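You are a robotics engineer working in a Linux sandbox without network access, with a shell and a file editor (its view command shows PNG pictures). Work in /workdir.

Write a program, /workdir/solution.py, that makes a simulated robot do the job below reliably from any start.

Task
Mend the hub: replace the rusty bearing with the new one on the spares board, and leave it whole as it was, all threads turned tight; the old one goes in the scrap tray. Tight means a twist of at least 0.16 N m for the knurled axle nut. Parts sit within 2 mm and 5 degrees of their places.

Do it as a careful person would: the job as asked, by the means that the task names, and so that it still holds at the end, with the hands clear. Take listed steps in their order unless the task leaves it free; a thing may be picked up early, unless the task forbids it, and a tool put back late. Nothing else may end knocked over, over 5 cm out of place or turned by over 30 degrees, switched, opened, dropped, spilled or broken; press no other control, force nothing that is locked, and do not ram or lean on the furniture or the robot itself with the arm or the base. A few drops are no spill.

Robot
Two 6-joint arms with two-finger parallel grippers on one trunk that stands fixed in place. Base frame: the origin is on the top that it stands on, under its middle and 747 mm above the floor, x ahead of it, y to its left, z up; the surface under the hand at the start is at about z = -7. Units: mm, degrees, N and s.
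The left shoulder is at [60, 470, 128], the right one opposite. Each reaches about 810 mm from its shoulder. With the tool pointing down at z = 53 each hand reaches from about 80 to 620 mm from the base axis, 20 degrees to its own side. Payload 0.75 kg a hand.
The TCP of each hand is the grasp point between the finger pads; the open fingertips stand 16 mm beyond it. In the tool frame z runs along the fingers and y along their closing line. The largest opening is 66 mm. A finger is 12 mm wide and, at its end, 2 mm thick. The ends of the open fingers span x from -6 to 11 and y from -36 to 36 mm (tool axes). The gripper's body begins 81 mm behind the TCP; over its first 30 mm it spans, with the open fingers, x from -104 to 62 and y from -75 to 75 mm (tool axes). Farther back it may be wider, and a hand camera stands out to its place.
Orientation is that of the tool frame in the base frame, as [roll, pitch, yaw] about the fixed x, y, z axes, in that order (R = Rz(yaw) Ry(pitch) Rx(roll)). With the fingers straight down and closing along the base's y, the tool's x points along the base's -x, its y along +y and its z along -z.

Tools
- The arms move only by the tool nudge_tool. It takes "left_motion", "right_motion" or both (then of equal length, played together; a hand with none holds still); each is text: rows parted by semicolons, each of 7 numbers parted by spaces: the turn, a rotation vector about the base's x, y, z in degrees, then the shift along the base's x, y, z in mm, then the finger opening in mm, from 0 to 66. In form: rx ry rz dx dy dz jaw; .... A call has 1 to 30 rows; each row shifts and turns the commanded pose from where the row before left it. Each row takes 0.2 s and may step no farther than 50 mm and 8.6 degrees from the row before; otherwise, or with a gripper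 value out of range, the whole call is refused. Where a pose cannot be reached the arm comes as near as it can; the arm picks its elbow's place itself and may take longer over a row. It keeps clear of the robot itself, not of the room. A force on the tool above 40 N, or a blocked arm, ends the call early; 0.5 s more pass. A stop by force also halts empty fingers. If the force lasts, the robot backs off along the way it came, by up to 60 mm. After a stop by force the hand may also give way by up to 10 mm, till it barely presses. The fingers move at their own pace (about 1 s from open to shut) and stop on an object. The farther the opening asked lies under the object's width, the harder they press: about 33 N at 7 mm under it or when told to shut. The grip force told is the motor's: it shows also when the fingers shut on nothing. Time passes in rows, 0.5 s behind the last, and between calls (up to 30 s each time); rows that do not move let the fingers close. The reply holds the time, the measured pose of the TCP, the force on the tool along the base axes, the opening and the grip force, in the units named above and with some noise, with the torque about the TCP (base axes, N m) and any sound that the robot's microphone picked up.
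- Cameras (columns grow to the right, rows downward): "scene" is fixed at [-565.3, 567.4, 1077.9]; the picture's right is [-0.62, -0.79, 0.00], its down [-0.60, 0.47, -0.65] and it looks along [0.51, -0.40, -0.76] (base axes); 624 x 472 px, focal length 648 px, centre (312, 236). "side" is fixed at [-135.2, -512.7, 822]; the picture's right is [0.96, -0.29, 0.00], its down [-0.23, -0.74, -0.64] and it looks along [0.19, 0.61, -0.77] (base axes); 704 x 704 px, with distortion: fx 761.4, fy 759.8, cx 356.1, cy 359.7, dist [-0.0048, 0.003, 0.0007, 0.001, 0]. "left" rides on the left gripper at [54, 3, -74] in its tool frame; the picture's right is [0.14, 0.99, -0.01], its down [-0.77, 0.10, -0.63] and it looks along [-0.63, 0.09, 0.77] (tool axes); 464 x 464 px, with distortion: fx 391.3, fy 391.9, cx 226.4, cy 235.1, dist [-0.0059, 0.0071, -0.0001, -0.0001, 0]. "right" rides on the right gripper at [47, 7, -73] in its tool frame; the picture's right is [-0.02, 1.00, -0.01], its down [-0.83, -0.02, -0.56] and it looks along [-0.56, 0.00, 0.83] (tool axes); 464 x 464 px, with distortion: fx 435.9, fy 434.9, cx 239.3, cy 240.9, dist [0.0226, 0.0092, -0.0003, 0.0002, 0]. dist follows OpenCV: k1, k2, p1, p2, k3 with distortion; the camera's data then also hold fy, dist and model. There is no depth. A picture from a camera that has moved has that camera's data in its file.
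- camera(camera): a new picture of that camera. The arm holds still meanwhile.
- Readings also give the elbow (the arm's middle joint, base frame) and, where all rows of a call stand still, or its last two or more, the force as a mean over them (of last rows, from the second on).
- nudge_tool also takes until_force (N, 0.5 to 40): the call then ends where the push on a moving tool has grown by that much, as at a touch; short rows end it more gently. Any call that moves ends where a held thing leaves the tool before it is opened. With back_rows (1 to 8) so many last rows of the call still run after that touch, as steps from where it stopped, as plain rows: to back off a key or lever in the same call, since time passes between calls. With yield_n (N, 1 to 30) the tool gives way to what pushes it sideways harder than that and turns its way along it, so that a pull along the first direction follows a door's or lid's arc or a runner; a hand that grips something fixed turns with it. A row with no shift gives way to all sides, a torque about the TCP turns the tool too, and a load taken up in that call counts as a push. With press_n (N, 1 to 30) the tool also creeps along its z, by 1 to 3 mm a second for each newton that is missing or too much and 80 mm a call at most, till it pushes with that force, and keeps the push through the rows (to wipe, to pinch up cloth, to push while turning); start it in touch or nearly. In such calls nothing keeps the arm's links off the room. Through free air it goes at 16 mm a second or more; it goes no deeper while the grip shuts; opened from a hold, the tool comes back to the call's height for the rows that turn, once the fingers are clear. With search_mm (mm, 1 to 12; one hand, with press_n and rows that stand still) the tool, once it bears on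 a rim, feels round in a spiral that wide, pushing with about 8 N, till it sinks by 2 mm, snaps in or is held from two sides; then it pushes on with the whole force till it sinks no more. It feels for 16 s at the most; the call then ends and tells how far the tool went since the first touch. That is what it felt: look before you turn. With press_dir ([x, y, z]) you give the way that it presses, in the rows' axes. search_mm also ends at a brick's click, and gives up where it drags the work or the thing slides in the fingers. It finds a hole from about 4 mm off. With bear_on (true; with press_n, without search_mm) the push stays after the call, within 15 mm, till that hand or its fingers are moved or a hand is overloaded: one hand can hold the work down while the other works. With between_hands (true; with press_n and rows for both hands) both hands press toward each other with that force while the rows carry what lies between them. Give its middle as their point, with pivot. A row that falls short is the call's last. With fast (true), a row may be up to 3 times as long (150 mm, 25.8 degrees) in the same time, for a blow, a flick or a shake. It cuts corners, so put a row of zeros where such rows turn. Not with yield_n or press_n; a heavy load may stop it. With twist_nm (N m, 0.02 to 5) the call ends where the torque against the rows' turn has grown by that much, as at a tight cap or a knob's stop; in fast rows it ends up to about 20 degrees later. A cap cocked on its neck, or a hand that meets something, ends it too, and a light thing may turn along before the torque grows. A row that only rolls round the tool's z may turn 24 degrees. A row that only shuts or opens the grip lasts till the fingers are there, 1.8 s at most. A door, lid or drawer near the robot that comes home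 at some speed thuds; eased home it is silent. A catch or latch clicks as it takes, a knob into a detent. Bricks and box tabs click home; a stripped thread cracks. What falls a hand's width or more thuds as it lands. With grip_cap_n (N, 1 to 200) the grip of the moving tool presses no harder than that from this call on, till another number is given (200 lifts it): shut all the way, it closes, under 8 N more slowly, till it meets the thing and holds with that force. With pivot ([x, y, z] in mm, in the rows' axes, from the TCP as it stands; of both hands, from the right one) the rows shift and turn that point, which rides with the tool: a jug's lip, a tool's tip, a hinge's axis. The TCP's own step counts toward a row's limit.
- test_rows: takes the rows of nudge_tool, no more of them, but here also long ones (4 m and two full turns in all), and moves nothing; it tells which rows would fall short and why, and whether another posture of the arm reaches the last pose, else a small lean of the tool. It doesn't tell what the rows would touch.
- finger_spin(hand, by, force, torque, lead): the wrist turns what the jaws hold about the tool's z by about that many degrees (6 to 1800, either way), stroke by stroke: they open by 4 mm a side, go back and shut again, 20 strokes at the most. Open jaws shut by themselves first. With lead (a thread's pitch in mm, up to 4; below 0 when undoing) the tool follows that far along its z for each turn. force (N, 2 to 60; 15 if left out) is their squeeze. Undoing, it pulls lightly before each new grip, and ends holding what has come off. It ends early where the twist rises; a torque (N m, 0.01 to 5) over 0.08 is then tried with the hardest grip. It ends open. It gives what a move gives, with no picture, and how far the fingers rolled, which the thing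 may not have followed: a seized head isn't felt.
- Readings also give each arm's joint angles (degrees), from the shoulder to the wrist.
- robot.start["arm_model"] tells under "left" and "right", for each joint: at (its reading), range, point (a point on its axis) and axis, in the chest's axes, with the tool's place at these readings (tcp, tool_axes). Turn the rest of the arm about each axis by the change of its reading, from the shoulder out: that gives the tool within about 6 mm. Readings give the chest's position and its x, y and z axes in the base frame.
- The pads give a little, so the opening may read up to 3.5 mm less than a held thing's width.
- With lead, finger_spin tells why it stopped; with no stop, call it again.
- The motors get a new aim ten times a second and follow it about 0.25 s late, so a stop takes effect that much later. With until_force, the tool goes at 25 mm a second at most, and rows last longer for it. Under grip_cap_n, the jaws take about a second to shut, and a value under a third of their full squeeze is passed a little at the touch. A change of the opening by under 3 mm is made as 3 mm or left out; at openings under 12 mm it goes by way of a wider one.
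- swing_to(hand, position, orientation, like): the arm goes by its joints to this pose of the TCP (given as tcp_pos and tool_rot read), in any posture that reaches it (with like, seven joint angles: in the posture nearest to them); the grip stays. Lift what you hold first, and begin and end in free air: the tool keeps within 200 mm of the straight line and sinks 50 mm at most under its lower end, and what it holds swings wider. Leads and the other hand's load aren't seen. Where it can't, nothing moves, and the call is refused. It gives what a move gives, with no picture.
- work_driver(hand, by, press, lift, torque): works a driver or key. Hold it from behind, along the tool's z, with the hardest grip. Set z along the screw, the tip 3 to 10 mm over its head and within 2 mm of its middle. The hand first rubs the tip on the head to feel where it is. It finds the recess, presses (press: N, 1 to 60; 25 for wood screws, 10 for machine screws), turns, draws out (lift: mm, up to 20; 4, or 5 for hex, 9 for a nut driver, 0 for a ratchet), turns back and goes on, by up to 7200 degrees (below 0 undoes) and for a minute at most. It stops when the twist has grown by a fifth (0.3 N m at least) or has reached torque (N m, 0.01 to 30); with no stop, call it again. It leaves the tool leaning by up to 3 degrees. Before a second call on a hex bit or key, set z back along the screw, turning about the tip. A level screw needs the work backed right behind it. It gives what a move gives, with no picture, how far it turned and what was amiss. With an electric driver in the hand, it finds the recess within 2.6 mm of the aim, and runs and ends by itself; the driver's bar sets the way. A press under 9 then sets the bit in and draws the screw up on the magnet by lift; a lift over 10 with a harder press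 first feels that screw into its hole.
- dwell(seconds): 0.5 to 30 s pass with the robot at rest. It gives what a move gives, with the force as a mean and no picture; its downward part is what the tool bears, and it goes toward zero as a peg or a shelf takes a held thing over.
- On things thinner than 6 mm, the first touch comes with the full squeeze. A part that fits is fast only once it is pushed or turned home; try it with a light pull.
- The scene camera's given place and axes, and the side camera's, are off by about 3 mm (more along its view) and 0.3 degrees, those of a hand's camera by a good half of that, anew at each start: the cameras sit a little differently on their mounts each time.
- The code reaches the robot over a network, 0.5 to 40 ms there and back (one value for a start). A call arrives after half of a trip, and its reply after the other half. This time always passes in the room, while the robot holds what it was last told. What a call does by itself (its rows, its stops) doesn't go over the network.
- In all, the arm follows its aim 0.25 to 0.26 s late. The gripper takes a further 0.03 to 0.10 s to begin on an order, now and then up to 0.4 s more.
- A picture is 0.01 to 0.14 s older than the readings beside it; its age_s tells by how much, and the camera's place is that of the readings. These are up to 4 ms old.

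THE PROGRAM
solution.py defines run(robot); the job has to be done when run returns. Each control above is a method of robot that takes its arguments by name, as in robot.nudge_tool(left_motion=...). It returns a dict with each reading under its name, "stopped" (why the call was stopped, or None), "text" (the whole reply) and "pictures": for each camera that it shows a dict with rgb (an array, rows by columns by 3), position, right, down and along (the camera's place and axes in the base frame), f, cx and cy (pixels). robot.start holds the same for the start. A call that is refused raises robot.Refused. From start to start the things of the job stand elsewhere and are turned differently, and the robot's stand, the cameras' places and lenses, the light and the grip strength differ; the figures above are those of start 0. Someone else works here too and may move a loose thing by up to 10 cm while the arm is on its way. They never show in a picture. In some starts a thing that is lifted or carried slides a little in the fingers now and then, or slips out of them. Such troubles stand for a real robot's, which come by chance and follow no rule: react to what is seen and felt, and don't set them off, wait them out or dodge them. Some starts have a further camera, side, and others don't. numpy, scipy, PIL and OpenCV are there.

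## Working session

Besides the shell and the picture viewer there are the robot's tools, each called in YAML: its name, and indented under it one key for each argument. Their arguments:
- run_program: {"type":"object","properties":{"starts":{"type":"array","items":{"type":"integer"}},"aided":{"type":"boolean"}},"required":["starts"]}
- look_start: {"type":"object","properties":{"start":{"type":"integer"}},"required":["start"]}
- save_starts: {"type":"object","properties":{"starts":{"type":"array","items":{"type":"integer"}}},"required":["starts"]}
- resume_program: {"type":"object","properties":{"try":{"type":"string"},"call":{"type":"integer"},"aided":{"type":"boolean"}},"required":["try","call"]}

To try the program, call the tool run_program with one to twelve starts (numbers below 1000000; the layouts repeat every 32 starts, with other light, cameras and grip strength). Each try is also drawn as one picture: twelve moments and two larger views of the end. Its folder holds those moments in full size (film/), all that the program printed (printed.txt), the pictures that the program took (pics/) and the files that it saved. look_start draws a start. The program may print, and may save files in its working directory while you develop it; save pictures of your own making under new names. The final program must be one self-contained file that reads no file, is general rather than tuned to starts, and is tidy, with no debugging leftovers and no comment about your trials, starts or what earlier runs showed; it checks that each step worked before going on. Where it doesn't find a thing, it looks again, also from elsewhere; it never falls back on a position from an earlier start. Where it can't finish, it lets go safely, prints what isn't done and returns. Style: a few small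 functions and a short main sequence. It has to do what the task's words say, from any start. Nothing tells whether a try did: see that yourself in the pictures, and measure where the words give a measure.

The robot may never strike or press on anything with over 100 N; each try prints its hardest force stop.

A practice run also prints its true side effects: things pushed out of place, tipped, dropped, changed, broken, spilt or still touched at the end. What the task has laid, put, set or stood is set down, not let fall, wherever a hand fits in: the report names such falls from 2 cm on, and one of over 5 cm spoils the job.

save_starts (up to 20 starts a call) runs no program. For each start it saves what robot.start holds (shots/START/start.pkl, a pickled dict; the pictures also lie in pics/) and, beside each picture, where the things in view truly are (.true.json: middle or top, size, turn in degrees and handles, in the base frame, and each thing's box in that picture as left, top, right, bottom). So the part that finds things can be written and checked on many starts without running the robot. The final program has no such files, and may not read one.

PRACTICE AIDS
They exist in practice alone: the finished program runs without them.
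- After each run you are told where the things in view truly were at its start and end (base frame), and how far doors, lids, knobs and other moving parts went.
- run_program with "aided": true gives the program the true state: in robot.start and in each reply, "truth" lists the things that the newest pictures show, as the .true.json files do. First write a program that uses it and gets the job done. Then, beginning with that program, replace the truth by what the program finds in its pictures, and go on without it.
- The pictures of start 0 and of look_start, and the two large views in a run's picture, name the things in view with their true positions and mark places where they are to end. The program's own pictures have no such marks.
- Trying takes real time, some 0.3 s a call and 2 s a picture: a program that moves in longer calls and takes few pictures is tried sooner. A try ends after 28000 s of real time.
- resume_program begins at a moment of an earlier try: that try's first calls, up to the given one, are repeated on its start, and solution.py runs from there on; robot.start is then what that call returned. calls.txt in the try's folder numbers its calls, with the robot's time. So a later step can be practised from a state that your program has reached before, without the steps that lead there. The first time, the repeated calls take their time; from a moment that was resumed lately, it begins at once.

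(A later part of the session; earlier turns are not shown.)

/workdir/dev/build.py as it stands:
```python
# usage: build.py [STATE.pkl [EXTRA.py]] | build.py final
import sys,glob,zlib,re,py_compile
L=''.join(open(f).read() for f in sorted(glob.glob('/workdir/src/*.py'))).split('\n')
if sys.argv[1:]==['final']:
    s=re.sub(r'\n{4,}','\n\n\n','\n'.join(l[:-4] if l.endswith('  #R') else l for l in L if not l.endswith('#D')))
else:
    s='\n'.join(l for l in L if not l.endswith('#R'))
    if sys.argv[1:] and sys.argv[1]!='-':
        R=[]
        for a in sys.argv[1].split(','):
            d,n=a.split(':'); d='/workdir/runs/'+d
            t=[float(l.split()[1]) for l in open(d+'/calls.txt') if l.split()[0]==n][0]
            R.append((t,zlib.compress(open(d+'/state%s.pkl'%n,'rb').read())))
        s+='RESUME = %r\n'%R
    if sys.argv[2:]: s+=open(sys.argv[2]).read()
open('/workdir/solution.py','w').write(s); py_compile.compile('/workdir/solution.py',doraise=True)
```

```bash
cd /workdir && ls src && wc -l src/* && cat src/z_main*
```

```text
a_head.py
b_vision.py
c_arm.py
d_bench.py
e_find.py
f_handle.py
g_hub.py
y_debug.py
z_main.py
  164 src/a_head.py
  184 src/b_vision.py
  238 src/c_arm.py
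  158 src/d_bench.py
  281 src/e_find.py
  237 src/f_handle.py
  265 src/g_hub.py
   38 src/y_debug.py
  149 src/z_main.py
 1714 total
# ---------------------------------------------------------------- the job

VEERS = (0, 15, -15, 0, 30, -30, 8, -8)         # how the hands are turned in each attempt at a step
FAULTS = (Trouble, ValueError, cv2.error)       # a picture that cannot be evaluated is trouble too


def survey(bench):
    """See from afar where the things are, and choose the arm that works on the hub."""
    views = []
    for _ in range(2):
        views += bench.overview()
        bench.leaflet = find_leaflet(2 * views + [arm.view() for arm in bench.arms])
        for arm in bench.arms:
            bench.rest(arm)
    for part in (TRAY, SPARE):
        bench.loose.update({part: frame(place) for place in sightings(views, part, 4)[:1]})
    for place in sightings(views, SHELL, SHELL.seat):
        bench.hub, bench.worker, bench.helper = place, bench.nearest(place), bench.other(bench.nearest(place))
        with suppress(Trouble):
            calibrate(bench, bench.worker)
            note('size %.3f' % bench.size, [round(t['size'][2] / 148, 3) for t in TRUTH['now'] if t['name'] == 'axle stand'], 'leaflet', [apply(inv(bench.leaflet), t['centre'])[:2] - [97, 0] for t in TRUTH['now'] if t['name'] == 'hub leaflet'])  #D
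            return
    raise Trouble('the hub is not to be seen')


def calibrate_helper(bench):
    """Bring the helper's calibration in line with the worker's, by way of the hub that both see."""
    find_hub(bench)
    before = bench.hub
    calibrate(bench, bench.helper)
    find_hub(bench)
    if norm(bench.hub - before) > 5:
        raise Trouble('the hub has been moved')


def inspect_bearings(bench):
    """See whether the upper bearing has rust or a clean blue seal; gives the steps that follow from that."""
    view, pose = find_hub(bench), frame(bench.on_axle(UPPER_SEAT))
    blue, rust = (colour_match(view, part, pose, bench.size, np.zeros((1, 3)))[0] for part in (BEARING, RUSTY))
    note(' colours', blue, rust)  #D
    if abs(blue - rust) < 0.15:
        raise Trouble('it is not to be seen which bearing is rusty')
    if rust > blue:
        bench.stack = [SPACER, SHELL, RUSTY]
        return [(remove, RUSTY), (mount, SPARE)]
    bench.stack = [replace(RUSTY, seat=LOWER_SEAT), SPACER, SHELL.joined([BEARING])]
    # The shell goes back held by its bearing, so that the axle's end cannot push that out.
    mended = [replace(SPARE, seat=LOWER_SEAT), SPACER, replace(bench.stack[-1], pinch=68, width=BEARING.width)]
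    return [(remove, part) for part in reversed(bench.stack)] + [(mount, part) for part in mended]


def remove(bench, part):
    """Take a part off the axle and put it aside, or in the tray if it is rusty."""
    if part in bench.stack:
        take_off(bench, part)
    (scrap if part.colour == 'rust' else park)(bench, part)


def mount(bench, part):
    """Put a part on the axle, and see that it is on its seat."""
    bench.loose = {part if each.name == part.name else each: pose for each, pose in bench.loose.items()}
    if part not in bench.stack:
        (start_nut if part is NUT else slide_on)(bench, part)
    if part is NUT:
        screw_down(bench)
    elif part.seat + part.height == CAP.seat:
        press_home(bench)
    high = height_on_axle(bench, find_hub(bench), part, 14)
    note(' mounted', part.name, high, truth(part.name[-4:], 'stand'))  #D
    if high is None or high > 2:
        raise Trouble(f'the {part.name} is not on its seat')


def trace_lost(bench, part, place):
    """Note whether a part that left the fingers at a place has come to lie on the axle or on the table."""
    bench.stack = [each for each in bench.stack if each is not part] + [part]
    if norm((place - bench.hub)[:2]) < 25:
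        view = look(bench, bench.worker, bench.on_axle(AXLE.height), 50)
        if sees_hub(bench, view, 30) and height_on_axle(bench, view, part, 14) is not None:
            return
    bench.loose[bench.stack.pop()] = frame(place * [1, 1, 0])


def recover(bench):
    """After trouble, bring the arms into free air; a part that is caught on the axle is left there."""
    lost = []
    for arm in bench.arms:
        arm.wake()
    for arm in (bench.worker, bench.helper):
        below = bench.hub is not None and norm((arm.pose[:3, 3] - bench.hub)[:2]) < 25
        below = below * max(AXLE.height * bench.size - (arm.pose @ (arm.hold if arm.load else frame()))[2, 3], 0)
        if arm.load and (below > arm.load.bore * bench.size + 3 or not arm.holds):
            lost.append((arm.load, arm.pose[:3, 3]))
            arm.load = None
        if arm.busy:
            back_off(arm)
        elif below or arm.pose[2, 3] < 100:
            arm.grip(arm.jaw if arm.load else arm.width + 14)
            arm.move(raised(arm.target, below + 40))
        arm.wake()
    for part, place in lost:
        trace_lost(bench, part, place)


def persist(bench, step, *details):
    """Do a step; after trouble, recover and try it again with the hands turned another way."""
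    for veer in VEERS:
        bench.worker.veer = bench.helper.veer = veer
        note('STEP', step.__name__, *[getattr(d, 'name', '') for d in details], truth('stand', *[d.name[-5:] for d in details if hasattr(d, 'name')]))  #D
        try:
            return step(bench, *details)
        except FAULTS:
            note('TROUBLE', traceback.format_exc().split('Trouble: ')[-1].split('NoRoom: ')[-1].strip(), '|', ' '.join('%s:%d' % (f.name, f.lineno) for f in traceback.extract_tb(sys.exc_info()[2])[1:]))  #D
            if veer == VEERS[-1]:
                raise
        with suppress(*FAULTS):
            recover(bench)


def withdraw(bench):
    """Set down whatever is still held, and take the hands out of the way."""
    with suppress(*FAULTS):
        recover(bench)
    for arm in bench.arms:
        with suppress(*FAULTS):
            if arm.load:
                put_aside(bench, arm, arm)
            if not arm.busy:
                bench.rest(arm)


def run(robot):
    robot = Spy(robot)  #D
    bench = Bench(robot) if not RESUME else None  #D
    bench = Bench(robot)  #R
    steps = [(survey,), (calibrate_helper,), (gauge_fingers,),
             (remove, NUT), (remove, CAP), (inspect_bearings,), (mount, CAP), (mount, NUT)]
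    if RESUME: bench, steps = restore(robot)  #D
    try:
        while steps:
            keep(bench, steps)  #D
            steps[:1] = persist(bench, *steps[0]) or []
        print('The hub is mended, and the rusty bearing is in the scrap tray.')
    except FAULTS as trouble:
        undone = [' '.join([step.__name__, *(part.name for part in parts)]) for step, *parts in steps]
        print(f'Stopped because {trouble}. Not done: {", ".join(undone)}.')
    except Exception: note(traceback.format_exc()[-1200:]); print('CRASH'); return  #D
    withdraw(bench)
    bench.overview(); note('END', truth('stand', 'bear', 'shell', 'cap', 'nut', 'spacer'))  #D
```

```bash
cd /workdir && cat > dev/sheet.py <<'E'
import sys,glob,os,cv2,numpy as np
d,lo,hi,cols,size=sys.argv[1],*map(int,sys.argv[2:6])
ims=[]
for f in sorted(glob.glob(d+'/pics/*.png'),key=lambda f:int(os.path.basename(f).split('_')[0])):
    n=int(os.path.basename(f).split('_')[0])
    if lo<=n<=hi:
        im=cv2.resize(cv2.imread(f),(size,size),interpolation=cv2.INTER_AREA)
        cv2.putText(im,os.path.basename(f)[:-4],(3,14),0,.45,(0,255,255),1); ims.append(im)
while len(ims)%cols: ims.append(ims[0]*0)
cv2.imwrite(sys.argv[6] if len(sys.argv)>6 else '/workdir/tmp/m.png',np.vstack([np.hstack(ims[i:i+cols]) for i in range(0,len(ims),cols)]))
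E
python3 dev/sheet.py runs/067_start301 207 474 6 250
```

```text
(no output)
```

View /workdir/tmp/m.png

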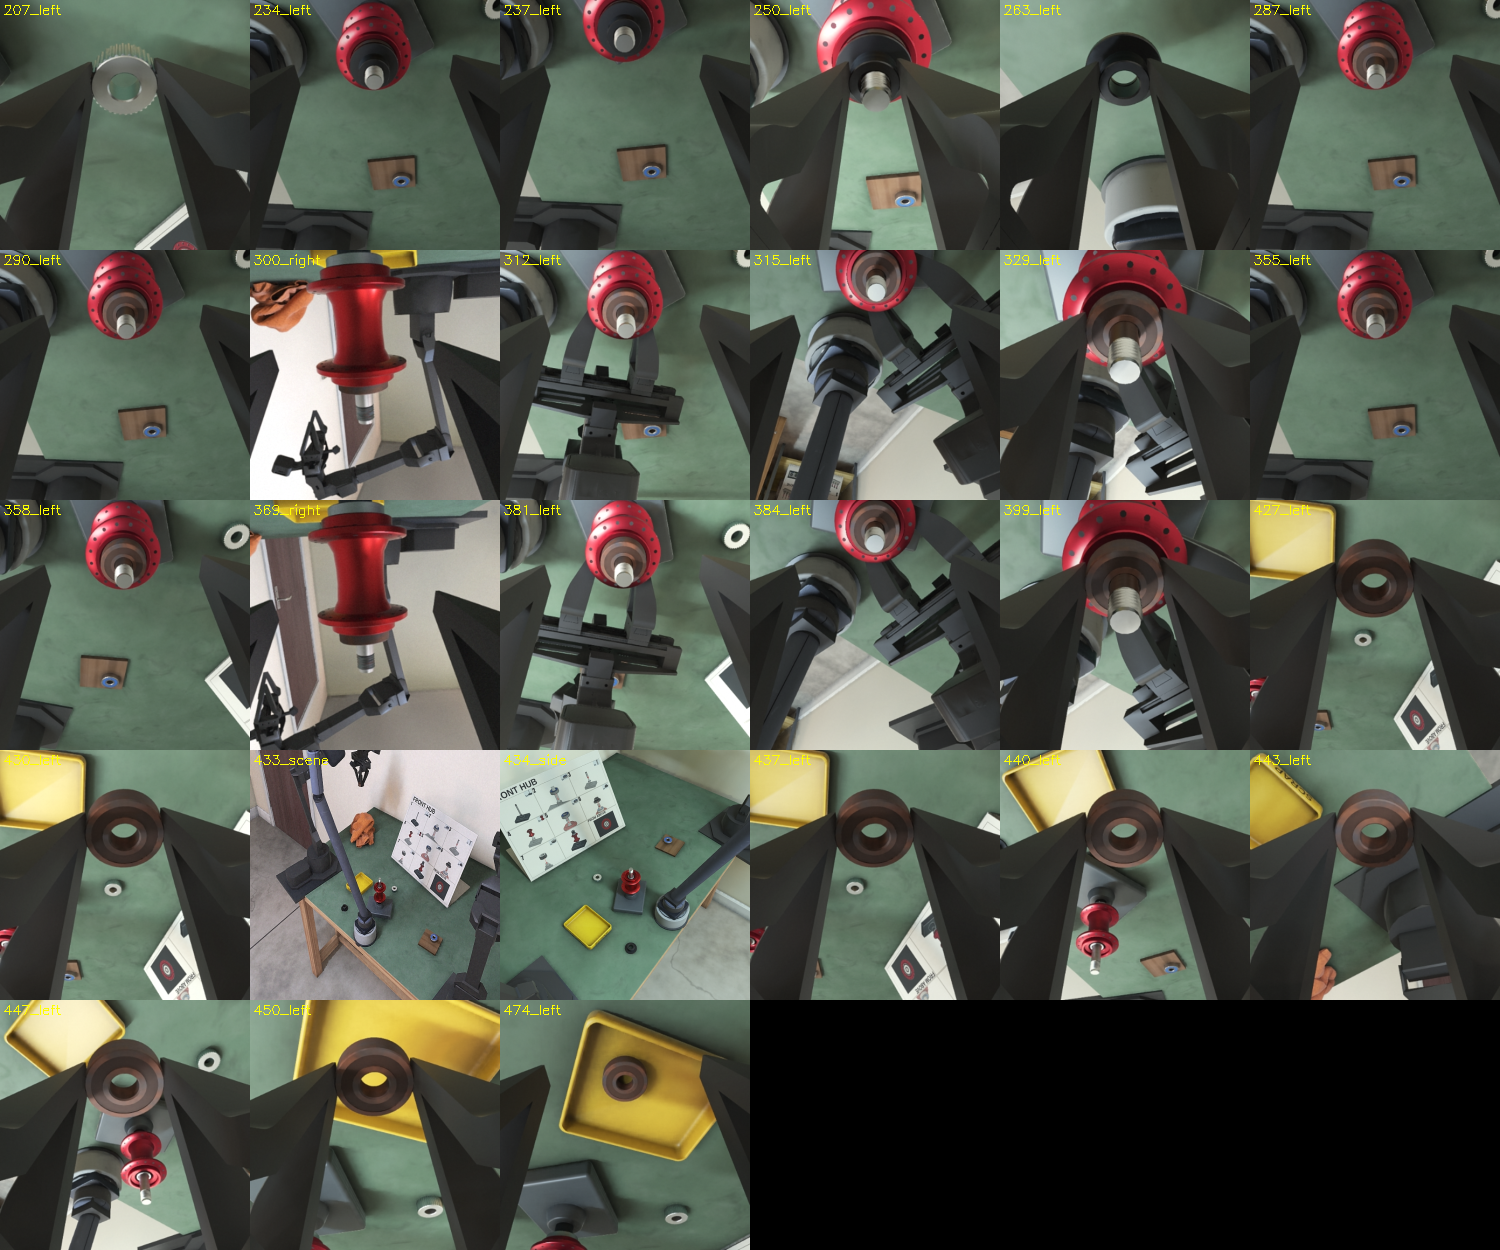

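```bash
cd /workdir && for s in 300 302 303 304 305 306 307 308 309 312 313; do python3 dev/sheet.py runs/067_start$s 100 5000 14 128 tmp/s$s.png; done; python3 - <<'E'
import cv2,numpy as np
for k,g in enumerate([(300,303),(305,306),(307,308),(302,304),(309,312),(313,)]):
    ims=[]
    for s in g:
        im=cv2.imread(f'/workdir/tmp/s{s}.png'); bar=np.full((22,im.shape[1],3),255,np.uint8); cv2.putText(bar,f'start {s}',(4,17),0,.6,(0,0,0),2); ims+=[bar,im]
    m=np.vstack(ims); cv2.imwrite(f'/workdir/tmp/g{k}.png',m); print(k,m.shape)
E
```

```text
0 (1324, 1792, 3)
1 (1324, 1792, 3)
2 (1196, 1792, 3)
3 (1580, 1792, 3)
4 (1580, 1792, 3)
5 (790, 1792, 3)
```

View /workdir/tmp/g0.png

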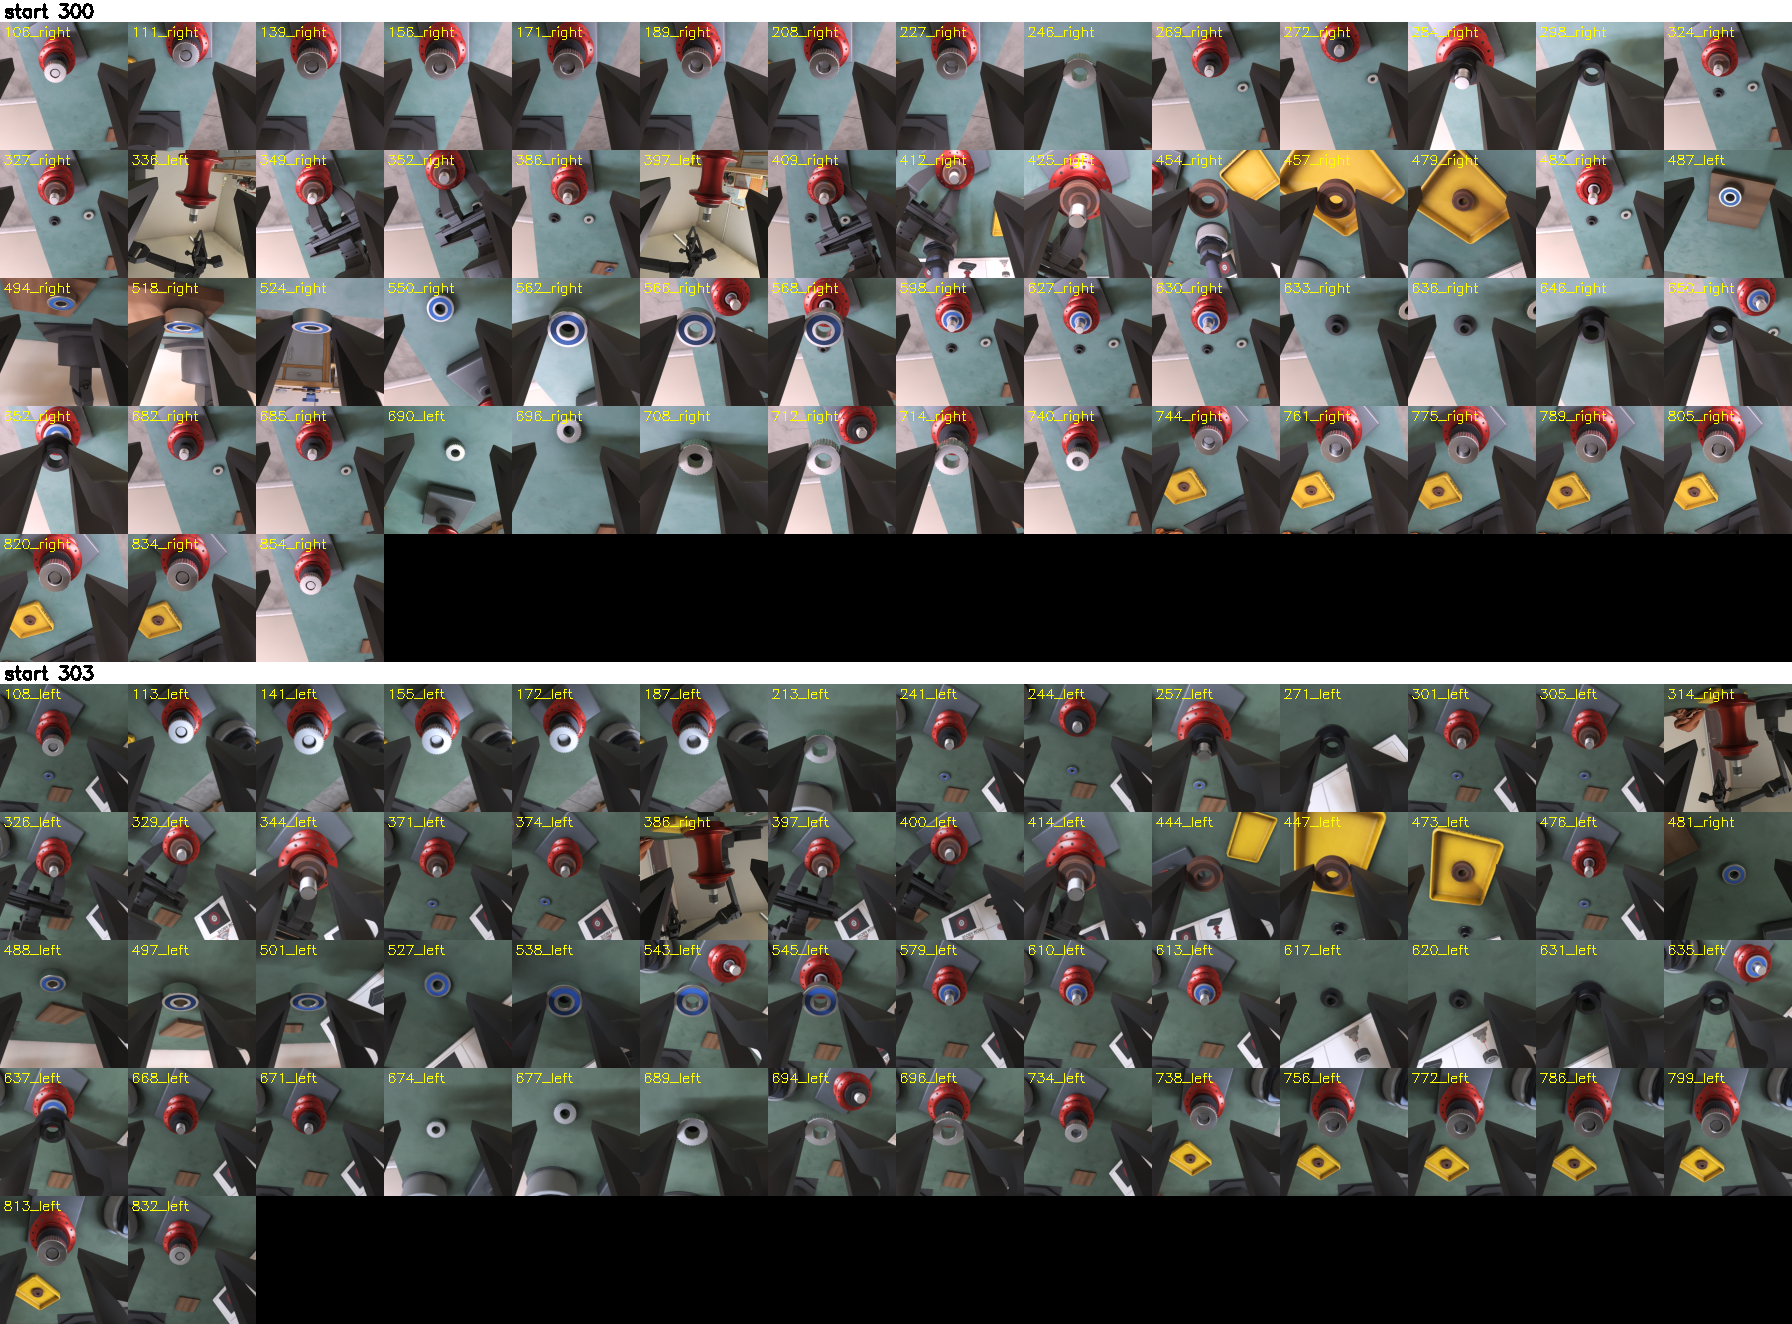

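View /workdir/tmp/g1.png

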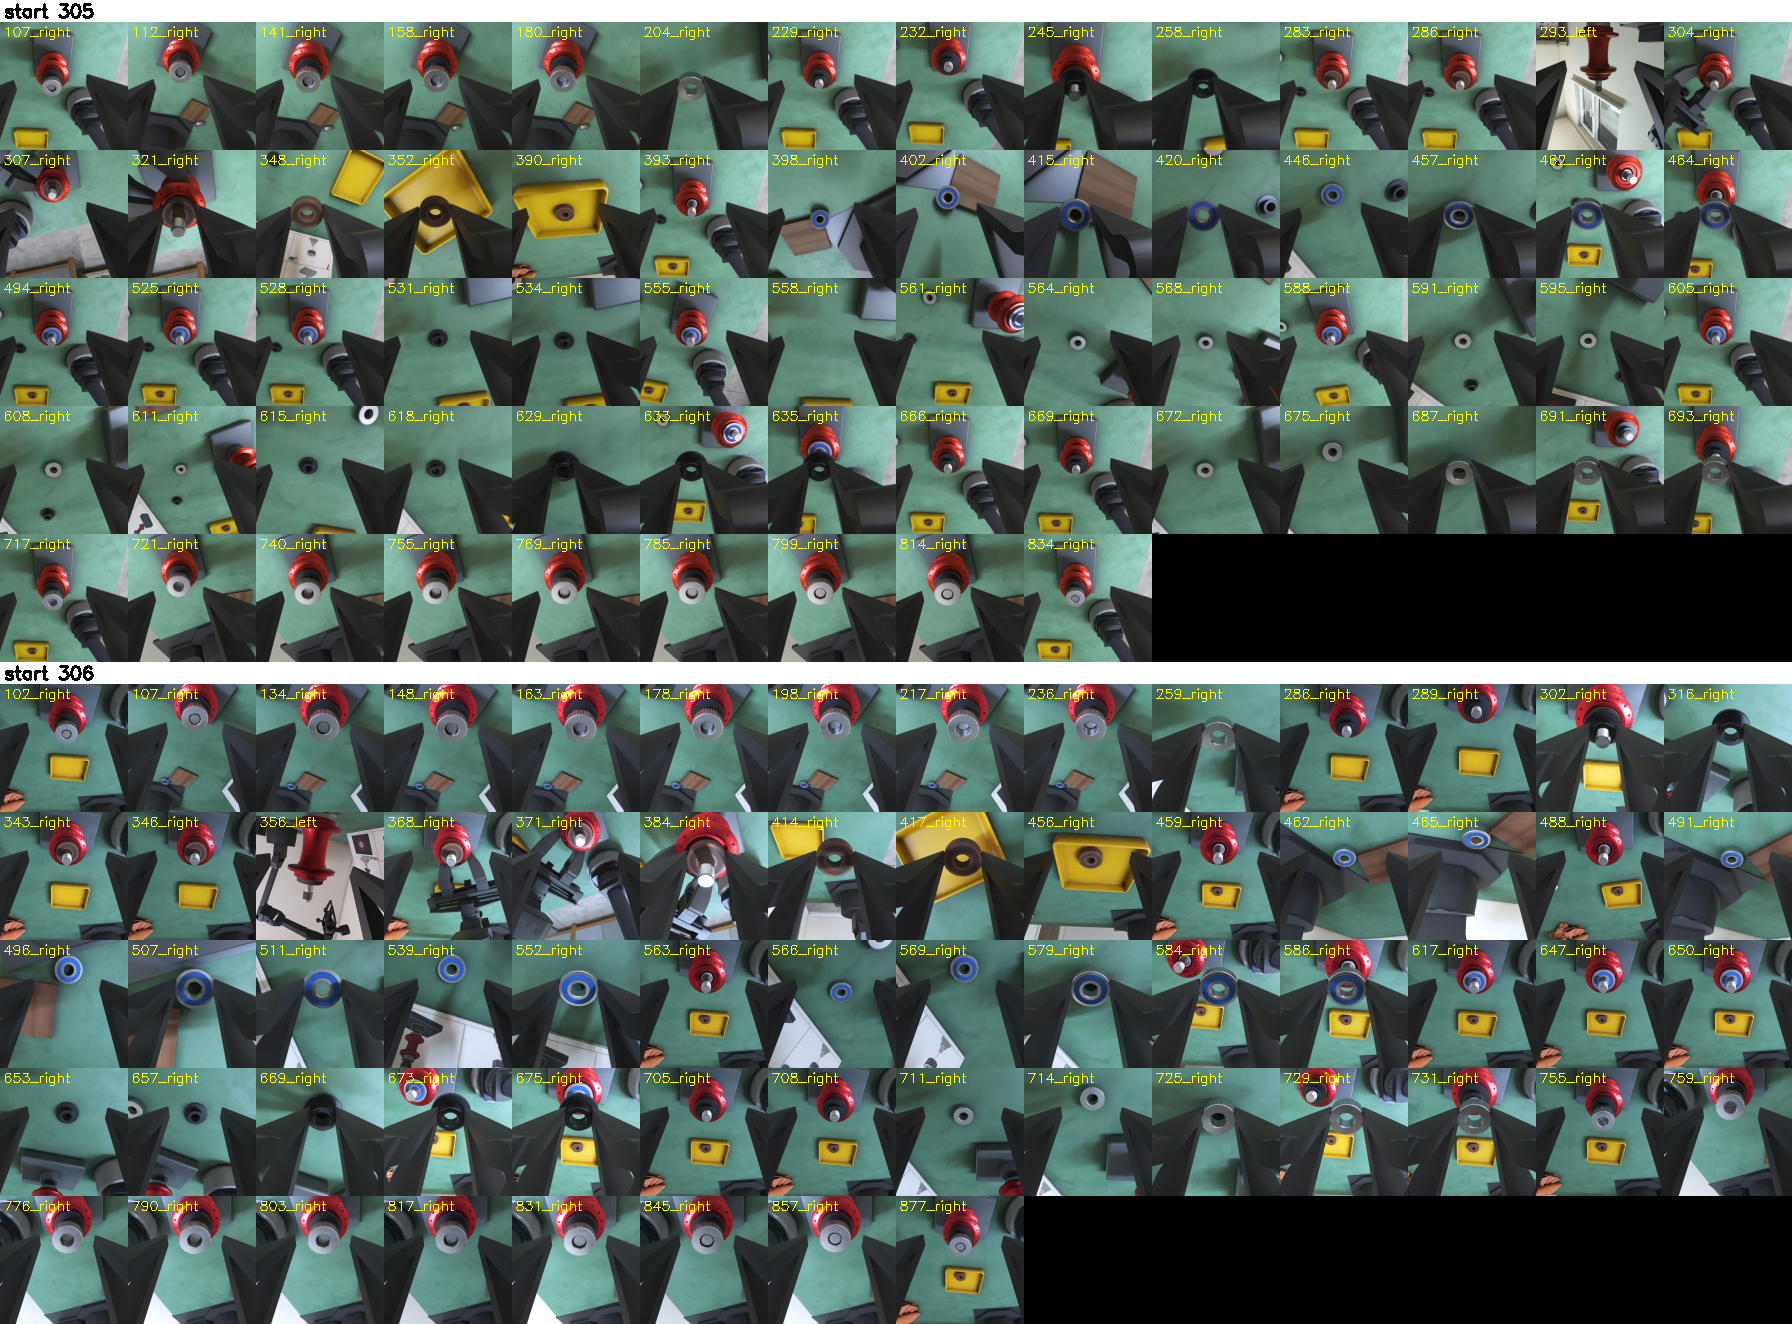

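```bash
cd /workdir && cat src/g_hub.py; cat dev/sum.sh; bash dev/sum.sh '06[56]_*' 2>&1 | cut -c1-220 | head -70
```

```text
# ---------------------------------------------------------------- work on the axle

STROKE = 160                # the wrist turns the nut from this angle to its opposite
TIGHT = 0.16                # N m
BEARING_FELT = 122.6        # height of the fingertips on an upper bearing that is home


def lift_clear(bench, arm):
    """Draw the load up and off the axle."""
    rise = bench.on_axle(AXLE.height)[2] - (arm.pose @ arm.hold)[2, 3]
    level = frame(arm.pose[:3, 3], arm.target[:3, :3])
    if arm.creep(raised(level, rise + 6), stride=6, force=6) > 4:
        raise Trouble(f'the {arm.load.name} sticks on the axle')
    arm.move(raised(level, rise + 30))
    if not arm.holds:
        raise Trouble(f'the {arm.load.name} has slipped from the fingers')


def grip_on_axle(bench, part, leans):
    """Grip the topmost part on the axle."""
    arm = bench.worker
    find_hub(bench)
    rest = frame(bench.on_axle(part.seat))
    over = (AXLE.height - part.seat - part.height) * bench.size
    pose = bench.posture(arm, grips(bench, arm, part, rest, leans), [AXLE], part.width + 18, over + 50)
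    bench.travel(arm, withdrawn(pose, over + 50) @ frame([leans[0], 0, 0]))
    if not sees_hub(bench, arm.view(), 6):
        raise Trouble('the hub is no longer where it was')
    moved = frame(bench.on_axle(part.seat) - rest[:3, 3])
    grasp(bench, arm, part, moved @ rest, moved @ pose, over)


def hold_shell(bench):
    """Let the helper take hold of the shell's barrel from the side and bear down on it."""
    arm = bench.helper
    find_hub(bench)
    place = bench.on_axle(BARREL)
    poses = (pointing(place, arm.heading(place) + swing, lean) for swing in SWINGS[:7] for lean in (70, 64))
    pose = bench.posture(arm, poses, [AXLE], 66, 0)
    arm.jaw = 66
    bench.travel(arm, withdrawn(pose, 60))
    view = arm.view()
    spotted = (spot_hub(bench, view, bench.hub + shift, 15, (5, 5, 5, 1)) for shift in lattice((0, 0, 15), 2.5))
    margin, foot = max(spotted, key=itemgetter(0))
    if margin < 0:
        raise Trouble('the hub is no longer where it was')
    note(' helper sees', foot - bench.hub, np.degrees(arm.joints))  #D
    arm.busy = True
    arm.move(frame(foot - bench.hub) @ pose, 4)
    arm.grip(15)
    note(' helper holds', arm.width, gap(arm.pose, frame(foot - bench.hub) @ pose)[:3], truth('stand'))  #D
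    if abs(arm.width - 29 * bench.size) > 4:
        raise Trouble('the fingers missed the hub shell')
    while arm.force < 19 and arm.pull > -28:
        arm.pull -= 4
        arm.play([], rest=2)
        note('  bear', arm.pull, gap(arm.pose, arm.target)[:3], arm.reply[arm.hand + '_force'], truth('stand'), level=2)  #D


def twist_out(arm):
    """Twist the gripped bearing to and fro under a growing pull till it comes out of the shell."""
    gripped, angle = arm.pose, np.degrees(arm.goal[5])
    for stroke in range(22):
        arm.pull = 5 + 0.7 * stroke
        arm.roll(angle + 8 * (-1) ** stroke, rise=0.5, step=3)
        note('  pull', arm.pull, gap(arm.pose, gripped)[:3], arm.force, arm.twist, arm.width, truth('rusty', 'shell'), level=2)  #D
        if arm.pose[2, 3] > gripped[2, 3] + 6.5:
            return arm.relax()
    raise Trouble(f'the {arm.load.name} sticks in the shell')


def take_off(bench, part):
    """Take the topmost part off the axle."""
    if part is NUT:
        unscrew(bench)
    else:
        if part.seat == UPPER_SEAT:
            hold_shell(bench)
        grip_on_axle(bench, part, (30, 25, 38) if part.seat == LOWER_SEAT else (0,))
        if bench.helper.busy:
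            twist_out(bench.worker)
        lift_clear(bench, bench.worker)
    bench.stack.remove(part)
    if bench.helper.busy:
        back_off(bench.helper)


def over_axle(bench, part):
    """Bring a part over the axle's end, as seen without it and past it; gives the tool pose at which they touch."""
    arm = bench.worker
    if not arm.load:
        find_hub(bench)
    before = bench.hub
    fetch(bench, part, arm)
    find_hub(bench)
    seen, bench.hub = bench.hub, before if norm(bench.hub - before) < 5 else bench.hub
    rest = bench.posture(arm, carries(arm, bench.on_axle(part.seat)), [AXLE], part.width + 14, 100) @ arm.hold
    rest[:3, 3] = bench.on_axle(AXLE.height - part.bore) + (seen - bench.hub) / 2
    arm.move(raised(rest @ inv(arm.hold), part.bore * bench.size + 14), 12)
    check_load(bench, arm)
    if arm.creep(raised(rest @ inv(arm.hold), 7), stride=8) > 2:
        raise Trouble(f'the {part.name} does not go over the axle')
    return rest @ inv(arm.hold)


def enter(bench, pose, caught):
    """Try the load on the axle's end, each time where it is then likeliest to fit, till it has caught."""
    arm, spots = bench.worker, lattice((3.5, 3.5, 0), 0.25)
    doubt = (bench.hub - (pose @ arm.hold)[:3, 3]) * [1, 1, 0]
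    belief = np.exp(-(norm(spots - doubt, axis=1) + norm(spots + doubt, axis=1)) / 1.2)
    near = np.exp(-(norm(spots[:, None] - spots, axis=2) / 0.8) ** 2)
    for attempt in range(7):
        aim = frame(spots[(near @ belief).argmax()]) @ pose
        if attempt:
            arm.move(raised(aim, 10))
        left = arm.creep(raised(aim, -4))
        note(' enter', arm.load.name, attempt, 'left %.1f' % left, (inv(pose) @ arm.pose)[:2, 3])  #D
        tried = gap(arm.pose, pose)[:3] * [1, 1, 0]
        if caught(left):
            return
        belief *= 0.1 + ramp(norm(spots - tried, axis=1), 0.5, 1.3)
    raise Trouble(f'the {arm.load.name} does not go on the axle')


def slide_on(bench, part):
    """Slide a part down the axle to its seat."""
    arm = bench.worker
    pose = over_axle(bench, part)
    enter(bench, pose, lambda left: left < 0.5)
    depth = min((AXLE.height - part.seat - part.bore) * bench.size + 2, PALM + part.pinch)
    for _ in range(3):
        pose[:2, 3] = (pose[:2, 3] + arm.pose[:2, 3]) / 2
        left = arm.creep(raised(pose, -depth), stride=6, force=6)
        note(' slid', part.name, 'left %.1f' % left, 'high %.1f' % ((arm.pose @ arm.hold)[2, 3] - part.seat * bench.size))  #D
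        if left < 9:
            bench.stack.append(part)
            return let_go(arm, max(bench.on_axle(AXLE.height)[2] - arm.pose[2, 3], 0) + 25)
        arm.relax()
    raise Trouble(f'the {part.name} sticks on the axle')


def press_home(bench):
    """Press on the upper bearing with the fingertips till it is felt to be down on its seat."""
    arm = bench.worker
    pose = touch(bench, BEARING_FELT, 23)
    note(' before press', arm.pose[2, 3] - pose[2, 3])  #D
    for force in range(4, 52, 4):
        arm.pull = -force
        arm.play([], rest=2)
        high = arm.pose[2, 3] - pose[2, 3]
        note('  press', arm.pull, arm.force, round(high, 2), level=2)  #D
        if arm.force > (32 if high > 0.5 else 22):
            break
    note(' after press', high, arm.force)  #D
    arm.relax()
    arm.move(raised(pose, 55))
    if not -3 < high < 1.4:
        raise Trouble('the upper bearing is not felt on its seat')


def grip_nut(bench, angle):
    """Grip the nut lightly with the wrist at an angle; gives its height above its seat."""
    arm = bench.worker
    arm.trim = np.zeros(6)
    arm.roll(angle, rise=13)
    arm.anchor()
    view = arm.view()
    bench.hub = spot_hub(bench, view, bench.hub, 2)[1] * [1, 1, 0]
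    high = height_on_axle(bench, view, NUT, 14)
    if high is None:
        raise Trouble('the nut is not seen on the axle')
    rest = raised(frame(bench.on_axle(NUT.seat)), high)
    if arm.creep(frame(apply(rest, [0, 0, NUT.pinch]), arm.target[:3, :3]), stride=4) > 3:
        raise Trouble('the fingers do not get round the nut')
    arm.span = NUT.width * bench.size
    arm.grip(arm.span - 4.5)
    if not arm.holds:
        raise Trouble('the fingers missed the nut')
    arm.hold = inv(arm.pose) @ rest
    note(' nut %.1f' % high, bench.hub[:2], arm.hold[:3, 3], arm.width, arm.squeeze, truth('nut', 'stand'), level=2)  #D
    return high


def approach_nut(bench):
    arm = bench.worker
    find_hub(bench)
    place = bench.on_axle(AXLE.height) + [0, 0, 20]
    arm.jaw = NUT.width * bench.size + 20
    arm.move(pointing(place, arm.heading(place)))


def nut_is_free(bench):
    """Whether the gripped nut follows a light pull."""
    arm = bench.worker
    left = arm.creep(raised(frame(arm.pose[:3, 3], arm.target[:3, :3]), 4), force=3)
    note(' pull left %.1f' % left, level=2)  #D
    arm.relax()
    return left < 1.5


def unscrew(bench):
    """Turn the nut off the axle, stroke by stroke."""
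    arm = bench.worker
    approach_nut(bench)
    for stroke in range(12):
        high = grip_nut(bench, STROKE)
        if stroke == 0:
            arm.grip(arm.jaw - 6)
            arm.roll(STROKE - 40, step=6)
            arm.grip(arm.jaw + 6)
        arm.roll(-STROKE)
        if high > (AXLE.height - NUT.seat) * bench.size - 2 * PITCH and nut_is_free(bench):
            arm.load = NUT
            arm.grip(arm.jaw - 6)
            return arm.move(raised(arm.target, 30))
        arm.grip(arm.width + 20)
    raise Trouble('the nut does not come off')


def tighten(arm):
    """Turn the gripped nut on in small steps; tells whether several of them needed more than the twist asked."""
    arm.grip(0)
    excess = 0
    for angle in np.arange(np.degrees(arm.goal[5]) + 2, STROKE + 8, 2)[:25]:
        arm.roll(angle, step=1, rest=2)
        excess = max(excess + arm.twist - TIGHT, 0)
        note('  tighten %.0f lag %.2f' % (angle, np.degrees(arm.goal[5] + arm.trim[5] - arm.joints[5])), arm.twist, [t['yaw'] for t in TRUTH['now'] if 'axle' in t['name']], level=2)  #D
        if excess > 0.3:
            print(f'The axle nut is tight at {arm.twist:.2f} N m.')
            return True
    return False


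def start_nut(bench, nut):
    """Set the nut on the axle's end and give it a first turn, so that it holds against a light pull."""
    arm = bench.worker

    def caught(_):
        angle = np.degrees(arm.goal[5])
        arm.roll(STROKE, rise=-1, step=16)
        if not nut_is_free(bench):
            return True
        arm.roll(angle, rise=4)
        return False

    enter(bench, over_axle(bench, nut), caught)
    bench.stack.append(nut)
    let_go(arm, 35)


def screw_down(bench):
    """Turn the nut down stroke by stroke till it is tight."""
    arm = bench.worker
    approach_nut(bench)
    for _ in range(16):
        high = grip_nut(bench, -STROKE)
        sweep, step = (2 * STROKE, 22) if high > 2 * PITCH else (195, 7)
        turned = arm.roll(sweep - STROKE, rise=-min(PITCH * sweep / 320, high), step=step, twist_nm=0.1)
        tight = not turned and tighten(arm)
        arm.grip(arm.width + 20)
        if tight:
            return arm.move(raised(arm.target, 35))
    raise Trouble('the nut does not get tight')


cd /workdir; bash dev/log.sh "$1" 'TROUB|!|Error|travel' dbg 200 | grep -v 'torque grew' | cut -c1-200 | awk '/^==/{h=$0;next}{if(h){print h;h=""};print}'; for d in runs/$1; do grep ' enter ' $d/dbg.txt | awk -v d=$(basename $d) '{n=$3" "$4; c[n]++} END {for (k in c) if (c[k]>1) printf "%s %s=%d\n", d, k, c[k]}'; done
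== 065_start204
474/618 TROUBLE the scrap tray is not to be seen | remove:1619 scrap:1256 find_tray:941
== 065_start210
387/523 TROUBLE the fingers do not get round the new bearing | mount:1626 slide_on:1389 over_axle:1355 fetch:1232 pick_up:1129 grasp:1064
392/529 ! anchor refused
394/530 ! right "right hand out of reach approached as far as the arm can: row 1 (row 1: the arm would meet the robots body; short by 3.0 mm and 0.0 degrees)" 89.72 -348.76 51.84 0.3 -3.0 -5.6
394/530 TROUBLE the right arm was stopped on its way | mount:1626 slide_on:1389 over_axle:1353 find_hub:820 look:766 travel:732 follow:503 play:492
395/531 ! anchor refused
== 065_start215
546/702 TROUBLE the fingers missed the dust cap | mount:1626 slide_on:1389 over_axle:1355 fetch:1232 pick_up:1129 grasp:1068
== 065_start219
210/278 TROUBLE the fingers do not get round the nut | remove:1618 take_off:1336 unscrew:1467 grip_nut:1435
== 066_start227
510/632 TROUBLE the fingers missed the new bearing | mount:1626 slide_on:1389 over_axle:1355 fetch:1232 pick_up:1129 grasp:1068
== 066_start232
562/682 TROUBLE the fingers do not get round the new bearing | mount:1626 slide_on:1389 over_axle:1355 fetch:1237 pick_up:1129 grasp:1064
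== 066_start233
232/303 ! left stopped in row 3 (left hand): the held thing left the tool; the commanded pose is now the measured one 166.19 62.3 159. 0.4 -1.7 0.6
232/303 TROUBLE the left arm was stopped on its way | remove:1618 take_off:1343 lift_clear:1273 creep:546 move:535 play:492
431/532 travel left 142.16 157.01 167.22 -72. -14. 119. -5. 48. -1. room -7 ends -7 7
== 066_start238
507/621 TROUBLE the rusty bearing is no longer where it was | remove:1619 scrap:1255 fetch:1237 pick_up:1123
== 066_start240
644/786 ! right heard: thud stopped in row 8 (right hand): the held thing left the tool; the commanded pose is now the measured one 131.95 -20.73 204.8 0.1 -4.0 -3.7
644/786 TROUBLE the right arm was stopped on its way | mount:1626 slide_on:1389 over_axle:1356 find_hub:820 look:766 travel:732 follow:503 play:492
066_start231 new bearing=2
066_start231 spacer tube=2
066_start233 new bearing=7
```

```bash
cd /workdir && cp solution.py tmp/keep_final.py && python3 dev/build.py >/dev/null && diff runs/066_start240/solution.py solution.py | cut -c1-170; cp tmp/keep_final.py solution.py; cmp solution.py tmp/final_067.py && echo restored; for s in 301 303 300; do echo == $s; awk '$1>=255 && $1<=345 {printf "%s:%s:%s ", $1,$2,substr($4,1,5)}' runs/067_start$s/calls.txt; echo; done
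```

```text
78c78,79
< AXLE = Part('axle', 148, [(20, 30, 36), (10, 36, 48), (5.75, 48, 136.8), (5.85, 136.8, 146), (5, 147, 148.2)], [])
---
> AXLE = Part('axle', 148, [(20, 30, 36), (10, 36, 48), (5.75, 48, 136.8), (5.85, 136.8, 146), (5, 147, 148.2)],
>             3 * [(5, 148.2)] + 2 * [(5.85, 136.8)])                 # its threaded end weighs most in a fit
858c859
<             doubt *= 0.4 if part.colour and tilt_of(pose) < 10 else 1
---
>             doubt *= 0.4 if part.colour and reach > 50 else 1
870c871
<     tilts = [25] if part.colour == 'blue' or score < 0.52 else []
---
>     tilts = [25] if score < 0.52 or part.colour == 'blue' and reach > 50 else []
1489a1491
>             print(f'The axle nut is tight at {arm.twist:.2f} N m.')
restored
== 301
255:335.8:swing 256:340.2:nudge 257:341.1:swing 258:342.1:swing 259:343.0:swing 260:344.7:nudge 261:345.4:swing 262:345.4:camer 263:351.2:nudge 264:352.5:nudge 265:353.4:nudge 266:354.5:nudge 267:355.6:nudge 268:356.8:nudge 269:357.9:nudge 270:359.0:nudge 271:364.4:nudge 272:365.1:swing 273:365.1:camer 274:368.4:nudge 275:369.1:swing 276:369.2:camer 277:371.0:nudge 278:372.6:nudge 279:374.1:nudge 280:375.4:nudge 281:376.5:nudge 282:377.7:nudge 283:378.7:nudge 284:379.6:nudge 285:380.5:nudge 286:381.4:nudge 287:382.7:nudge 288:383.6:nudge 289:383.6:camer 290:385.4:nudge 291:387.3:nudge 292:389.3:nudge 293:391.2:nudge 294:391.9:nudge 295:393.7:nudge 296:394.4:swing 297:395.1:swing 298:396.1:nudge 299:397.0:nudge 300:399.3:nudge 301:400.0:swing 302:401.2:nudge 303:402.2:nudge 304:404.5:nudge 305:405.2:swing 306:406.6:nudge 307:407.5:swing 308:408.4:swing 309:409.4:swing 310:413.9:nudge 311:414.6:swing 312:417.5:nudge 313:418.2:swing 314:418.3:camer 315:420.2:nudge 316:420.9:swing 317:420.9:camer 318:426.5:nudge 319:427.2:swing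 320:432.9:nudge 321:433.8:swing 322:434.7:swing 323:435.5:swing 324:436.4:swing 325:438.7:nudge 326:439.5:swing 327:439.5:camer 328:445.6:nudge 329:446.8:nudge 330:447.7:nudge 331:448.9:nudge 332:450.0:nudge 333:451.1:nudge 334:452.2:nudge 335:453.3:nudge 336:458.7:nudge 337:459.4:swing 338:459.4:camer 339:462.8:nudge 340:463.5:swing 341:463.5:camer 342:465.4:nudge 343:466.9:nudge 344:468.4:nudge 345:469.7:nudge 
== 303
255:334.0:nudge 256:335.2:nudge 257:336.1:nudge 258:337.1:nudge 259:337.8:nudge 260:338.8:nudge 261:340.9:nudge 262:344.7:nudge 263:345.4:swing 264:345.4:camer 265:347.0:nudge 266:347.7:swing 267:347.8:camer 268:353.5:nudge 269:354.2:swing 270:358.6:nudge 271:359.6:swing 272:360.5:swing 273:361.5:swing 274:363.0:nudge 275:363.8:swing 276:363.8:camer 277:369.6:nudge 278:370.3:nudge 279:371.2:nudge 280:372.4:nudge 281:373.5:nudge 282:374.7:nudge 283:375.8:nudge 284:377.0:nudge 285:382.5:nudge 286:383.3:swing 287:383.3:camer 288:385.3:nudge 289:386.0:swing 290:386.1:camer 291:387.9:nudge 292:389.5:nudge 293:391.0:nudge 294:392.4:nudge 295:393.5:nudge 296:394.5:nudge 297:395.4:nudge 298:396.4:nudge 299:397.3:nudge 300:398.3:nudge 301:399.2:nudge 302:400.5:nudge 303:401.4:nudge 304:401.4:camer 305:403.3:nudge 306:405.2:nudge 307:407.2:nudge 308:409.1:nudge 309:409.8:nudge 310:412.0:nudge 311:412.7:swing 312:413.5:swing 313:414.4:nudge 314:415.4:nudge 315:417.7:nudge 316:418.5:swing 317:419.8:nudge 318:420.8:nudge 319:423.1:nudge 320:423.9:swing 321:425.3:nudge 322:426.1:swing 323:427.1:swing 324:428.1:swing 325:432.1:nudge 326:432.8:swing 327:434.8:nudge 328:435.5:swing 329:435.5:camer 330:437.5:nudge 331:438.3:swing 332:438.3:camer 333:444.0:nudge 334:444.8:swing 335:451.8:nudge 336:452.6:swing 337:453.5:swing 338:454.4:swing 339:455.3:swing 340:456.2:swing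 341:458.7:nudge 342:459.5:swing 343:459.5:camer 344:465.4:nudge 345:466.6:nudge 
== 300
255:323.3:nudge 256:324.2:nudge 257:325.1:nudge 258:326.1:nudge 259:327.4:nudge 260:330.1:nudge 261:330.9:swing 262:330.9:camer 263:332.6:nudge 264:333.7:nudge 265:334.8:nudge 266:335.7:nudge 267:336.6:nudge 268:337.6:nudge 269:338.5:nudge 270:339.4:nudge 271:340.3:nudge 272:341.2:nudge 273:342.1:nudge 274:343.1:nudge 275:344.0:nudge 276:344.9:nudge 277:345.8:nudge 278:346.7:nudge 279:347.6:nudge 280:348.5:nudge 281:349.7:nudge 282:350.6:nudge 283:352.8:nudge 284:355.7:nudge 285:356.4:swing 286:356.4:camer 287:357.9:nudge 288:358.7:swing 289:358.7:camer 290:363.0:nudge 291:363.7:swing 292:368.5:nudge 293:369.4:swing 294:370.3:swing 295:371.2:swing 296:372.9:nudge 297:373.6:swing 298:373.6:camer 299:379.5:nudge 300:380.2:nudge 301:381.1:nudge 302:382.2:nudge 303:383.3:nudge 304:384.4:nudge 305:385.6:nudge 306:386.7:nudge 307:387.8:nudge 308:391.9:nudge 309:392.6:swing 310:392.6:camer 311:394.1:nudge 312:394.9:swing 313:394.9:camer 314:396.7:nudge 315:398.2:nudge 316:399.7:nudge 317:401.1:nudge 318:402.2:nudge 319:403.1:nudge 320:404.0:nudge 321:404.9:nudge 322:405.8:nudge 323:406.7:nudge 324:407.6:nudge 325:408.4:nudge 326:409.3:nudge 327:410.1:swing 328:410.8:swing 329:411.7:nudge 330:412.6:nudge 331:415.1:nudge 332:415.8:swing 333:417.1:nudge 334:418.0:nudge 335:420.3:nudge 336:421.0:swing 337:422.2:nudge 338:423.1:swing 339:424.0:swing 340:424.9:swing 341:429.8:nudge 342:430.6:swing 343:432.3:nudge 344:433.0:swing 345:433.0:camer 
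```

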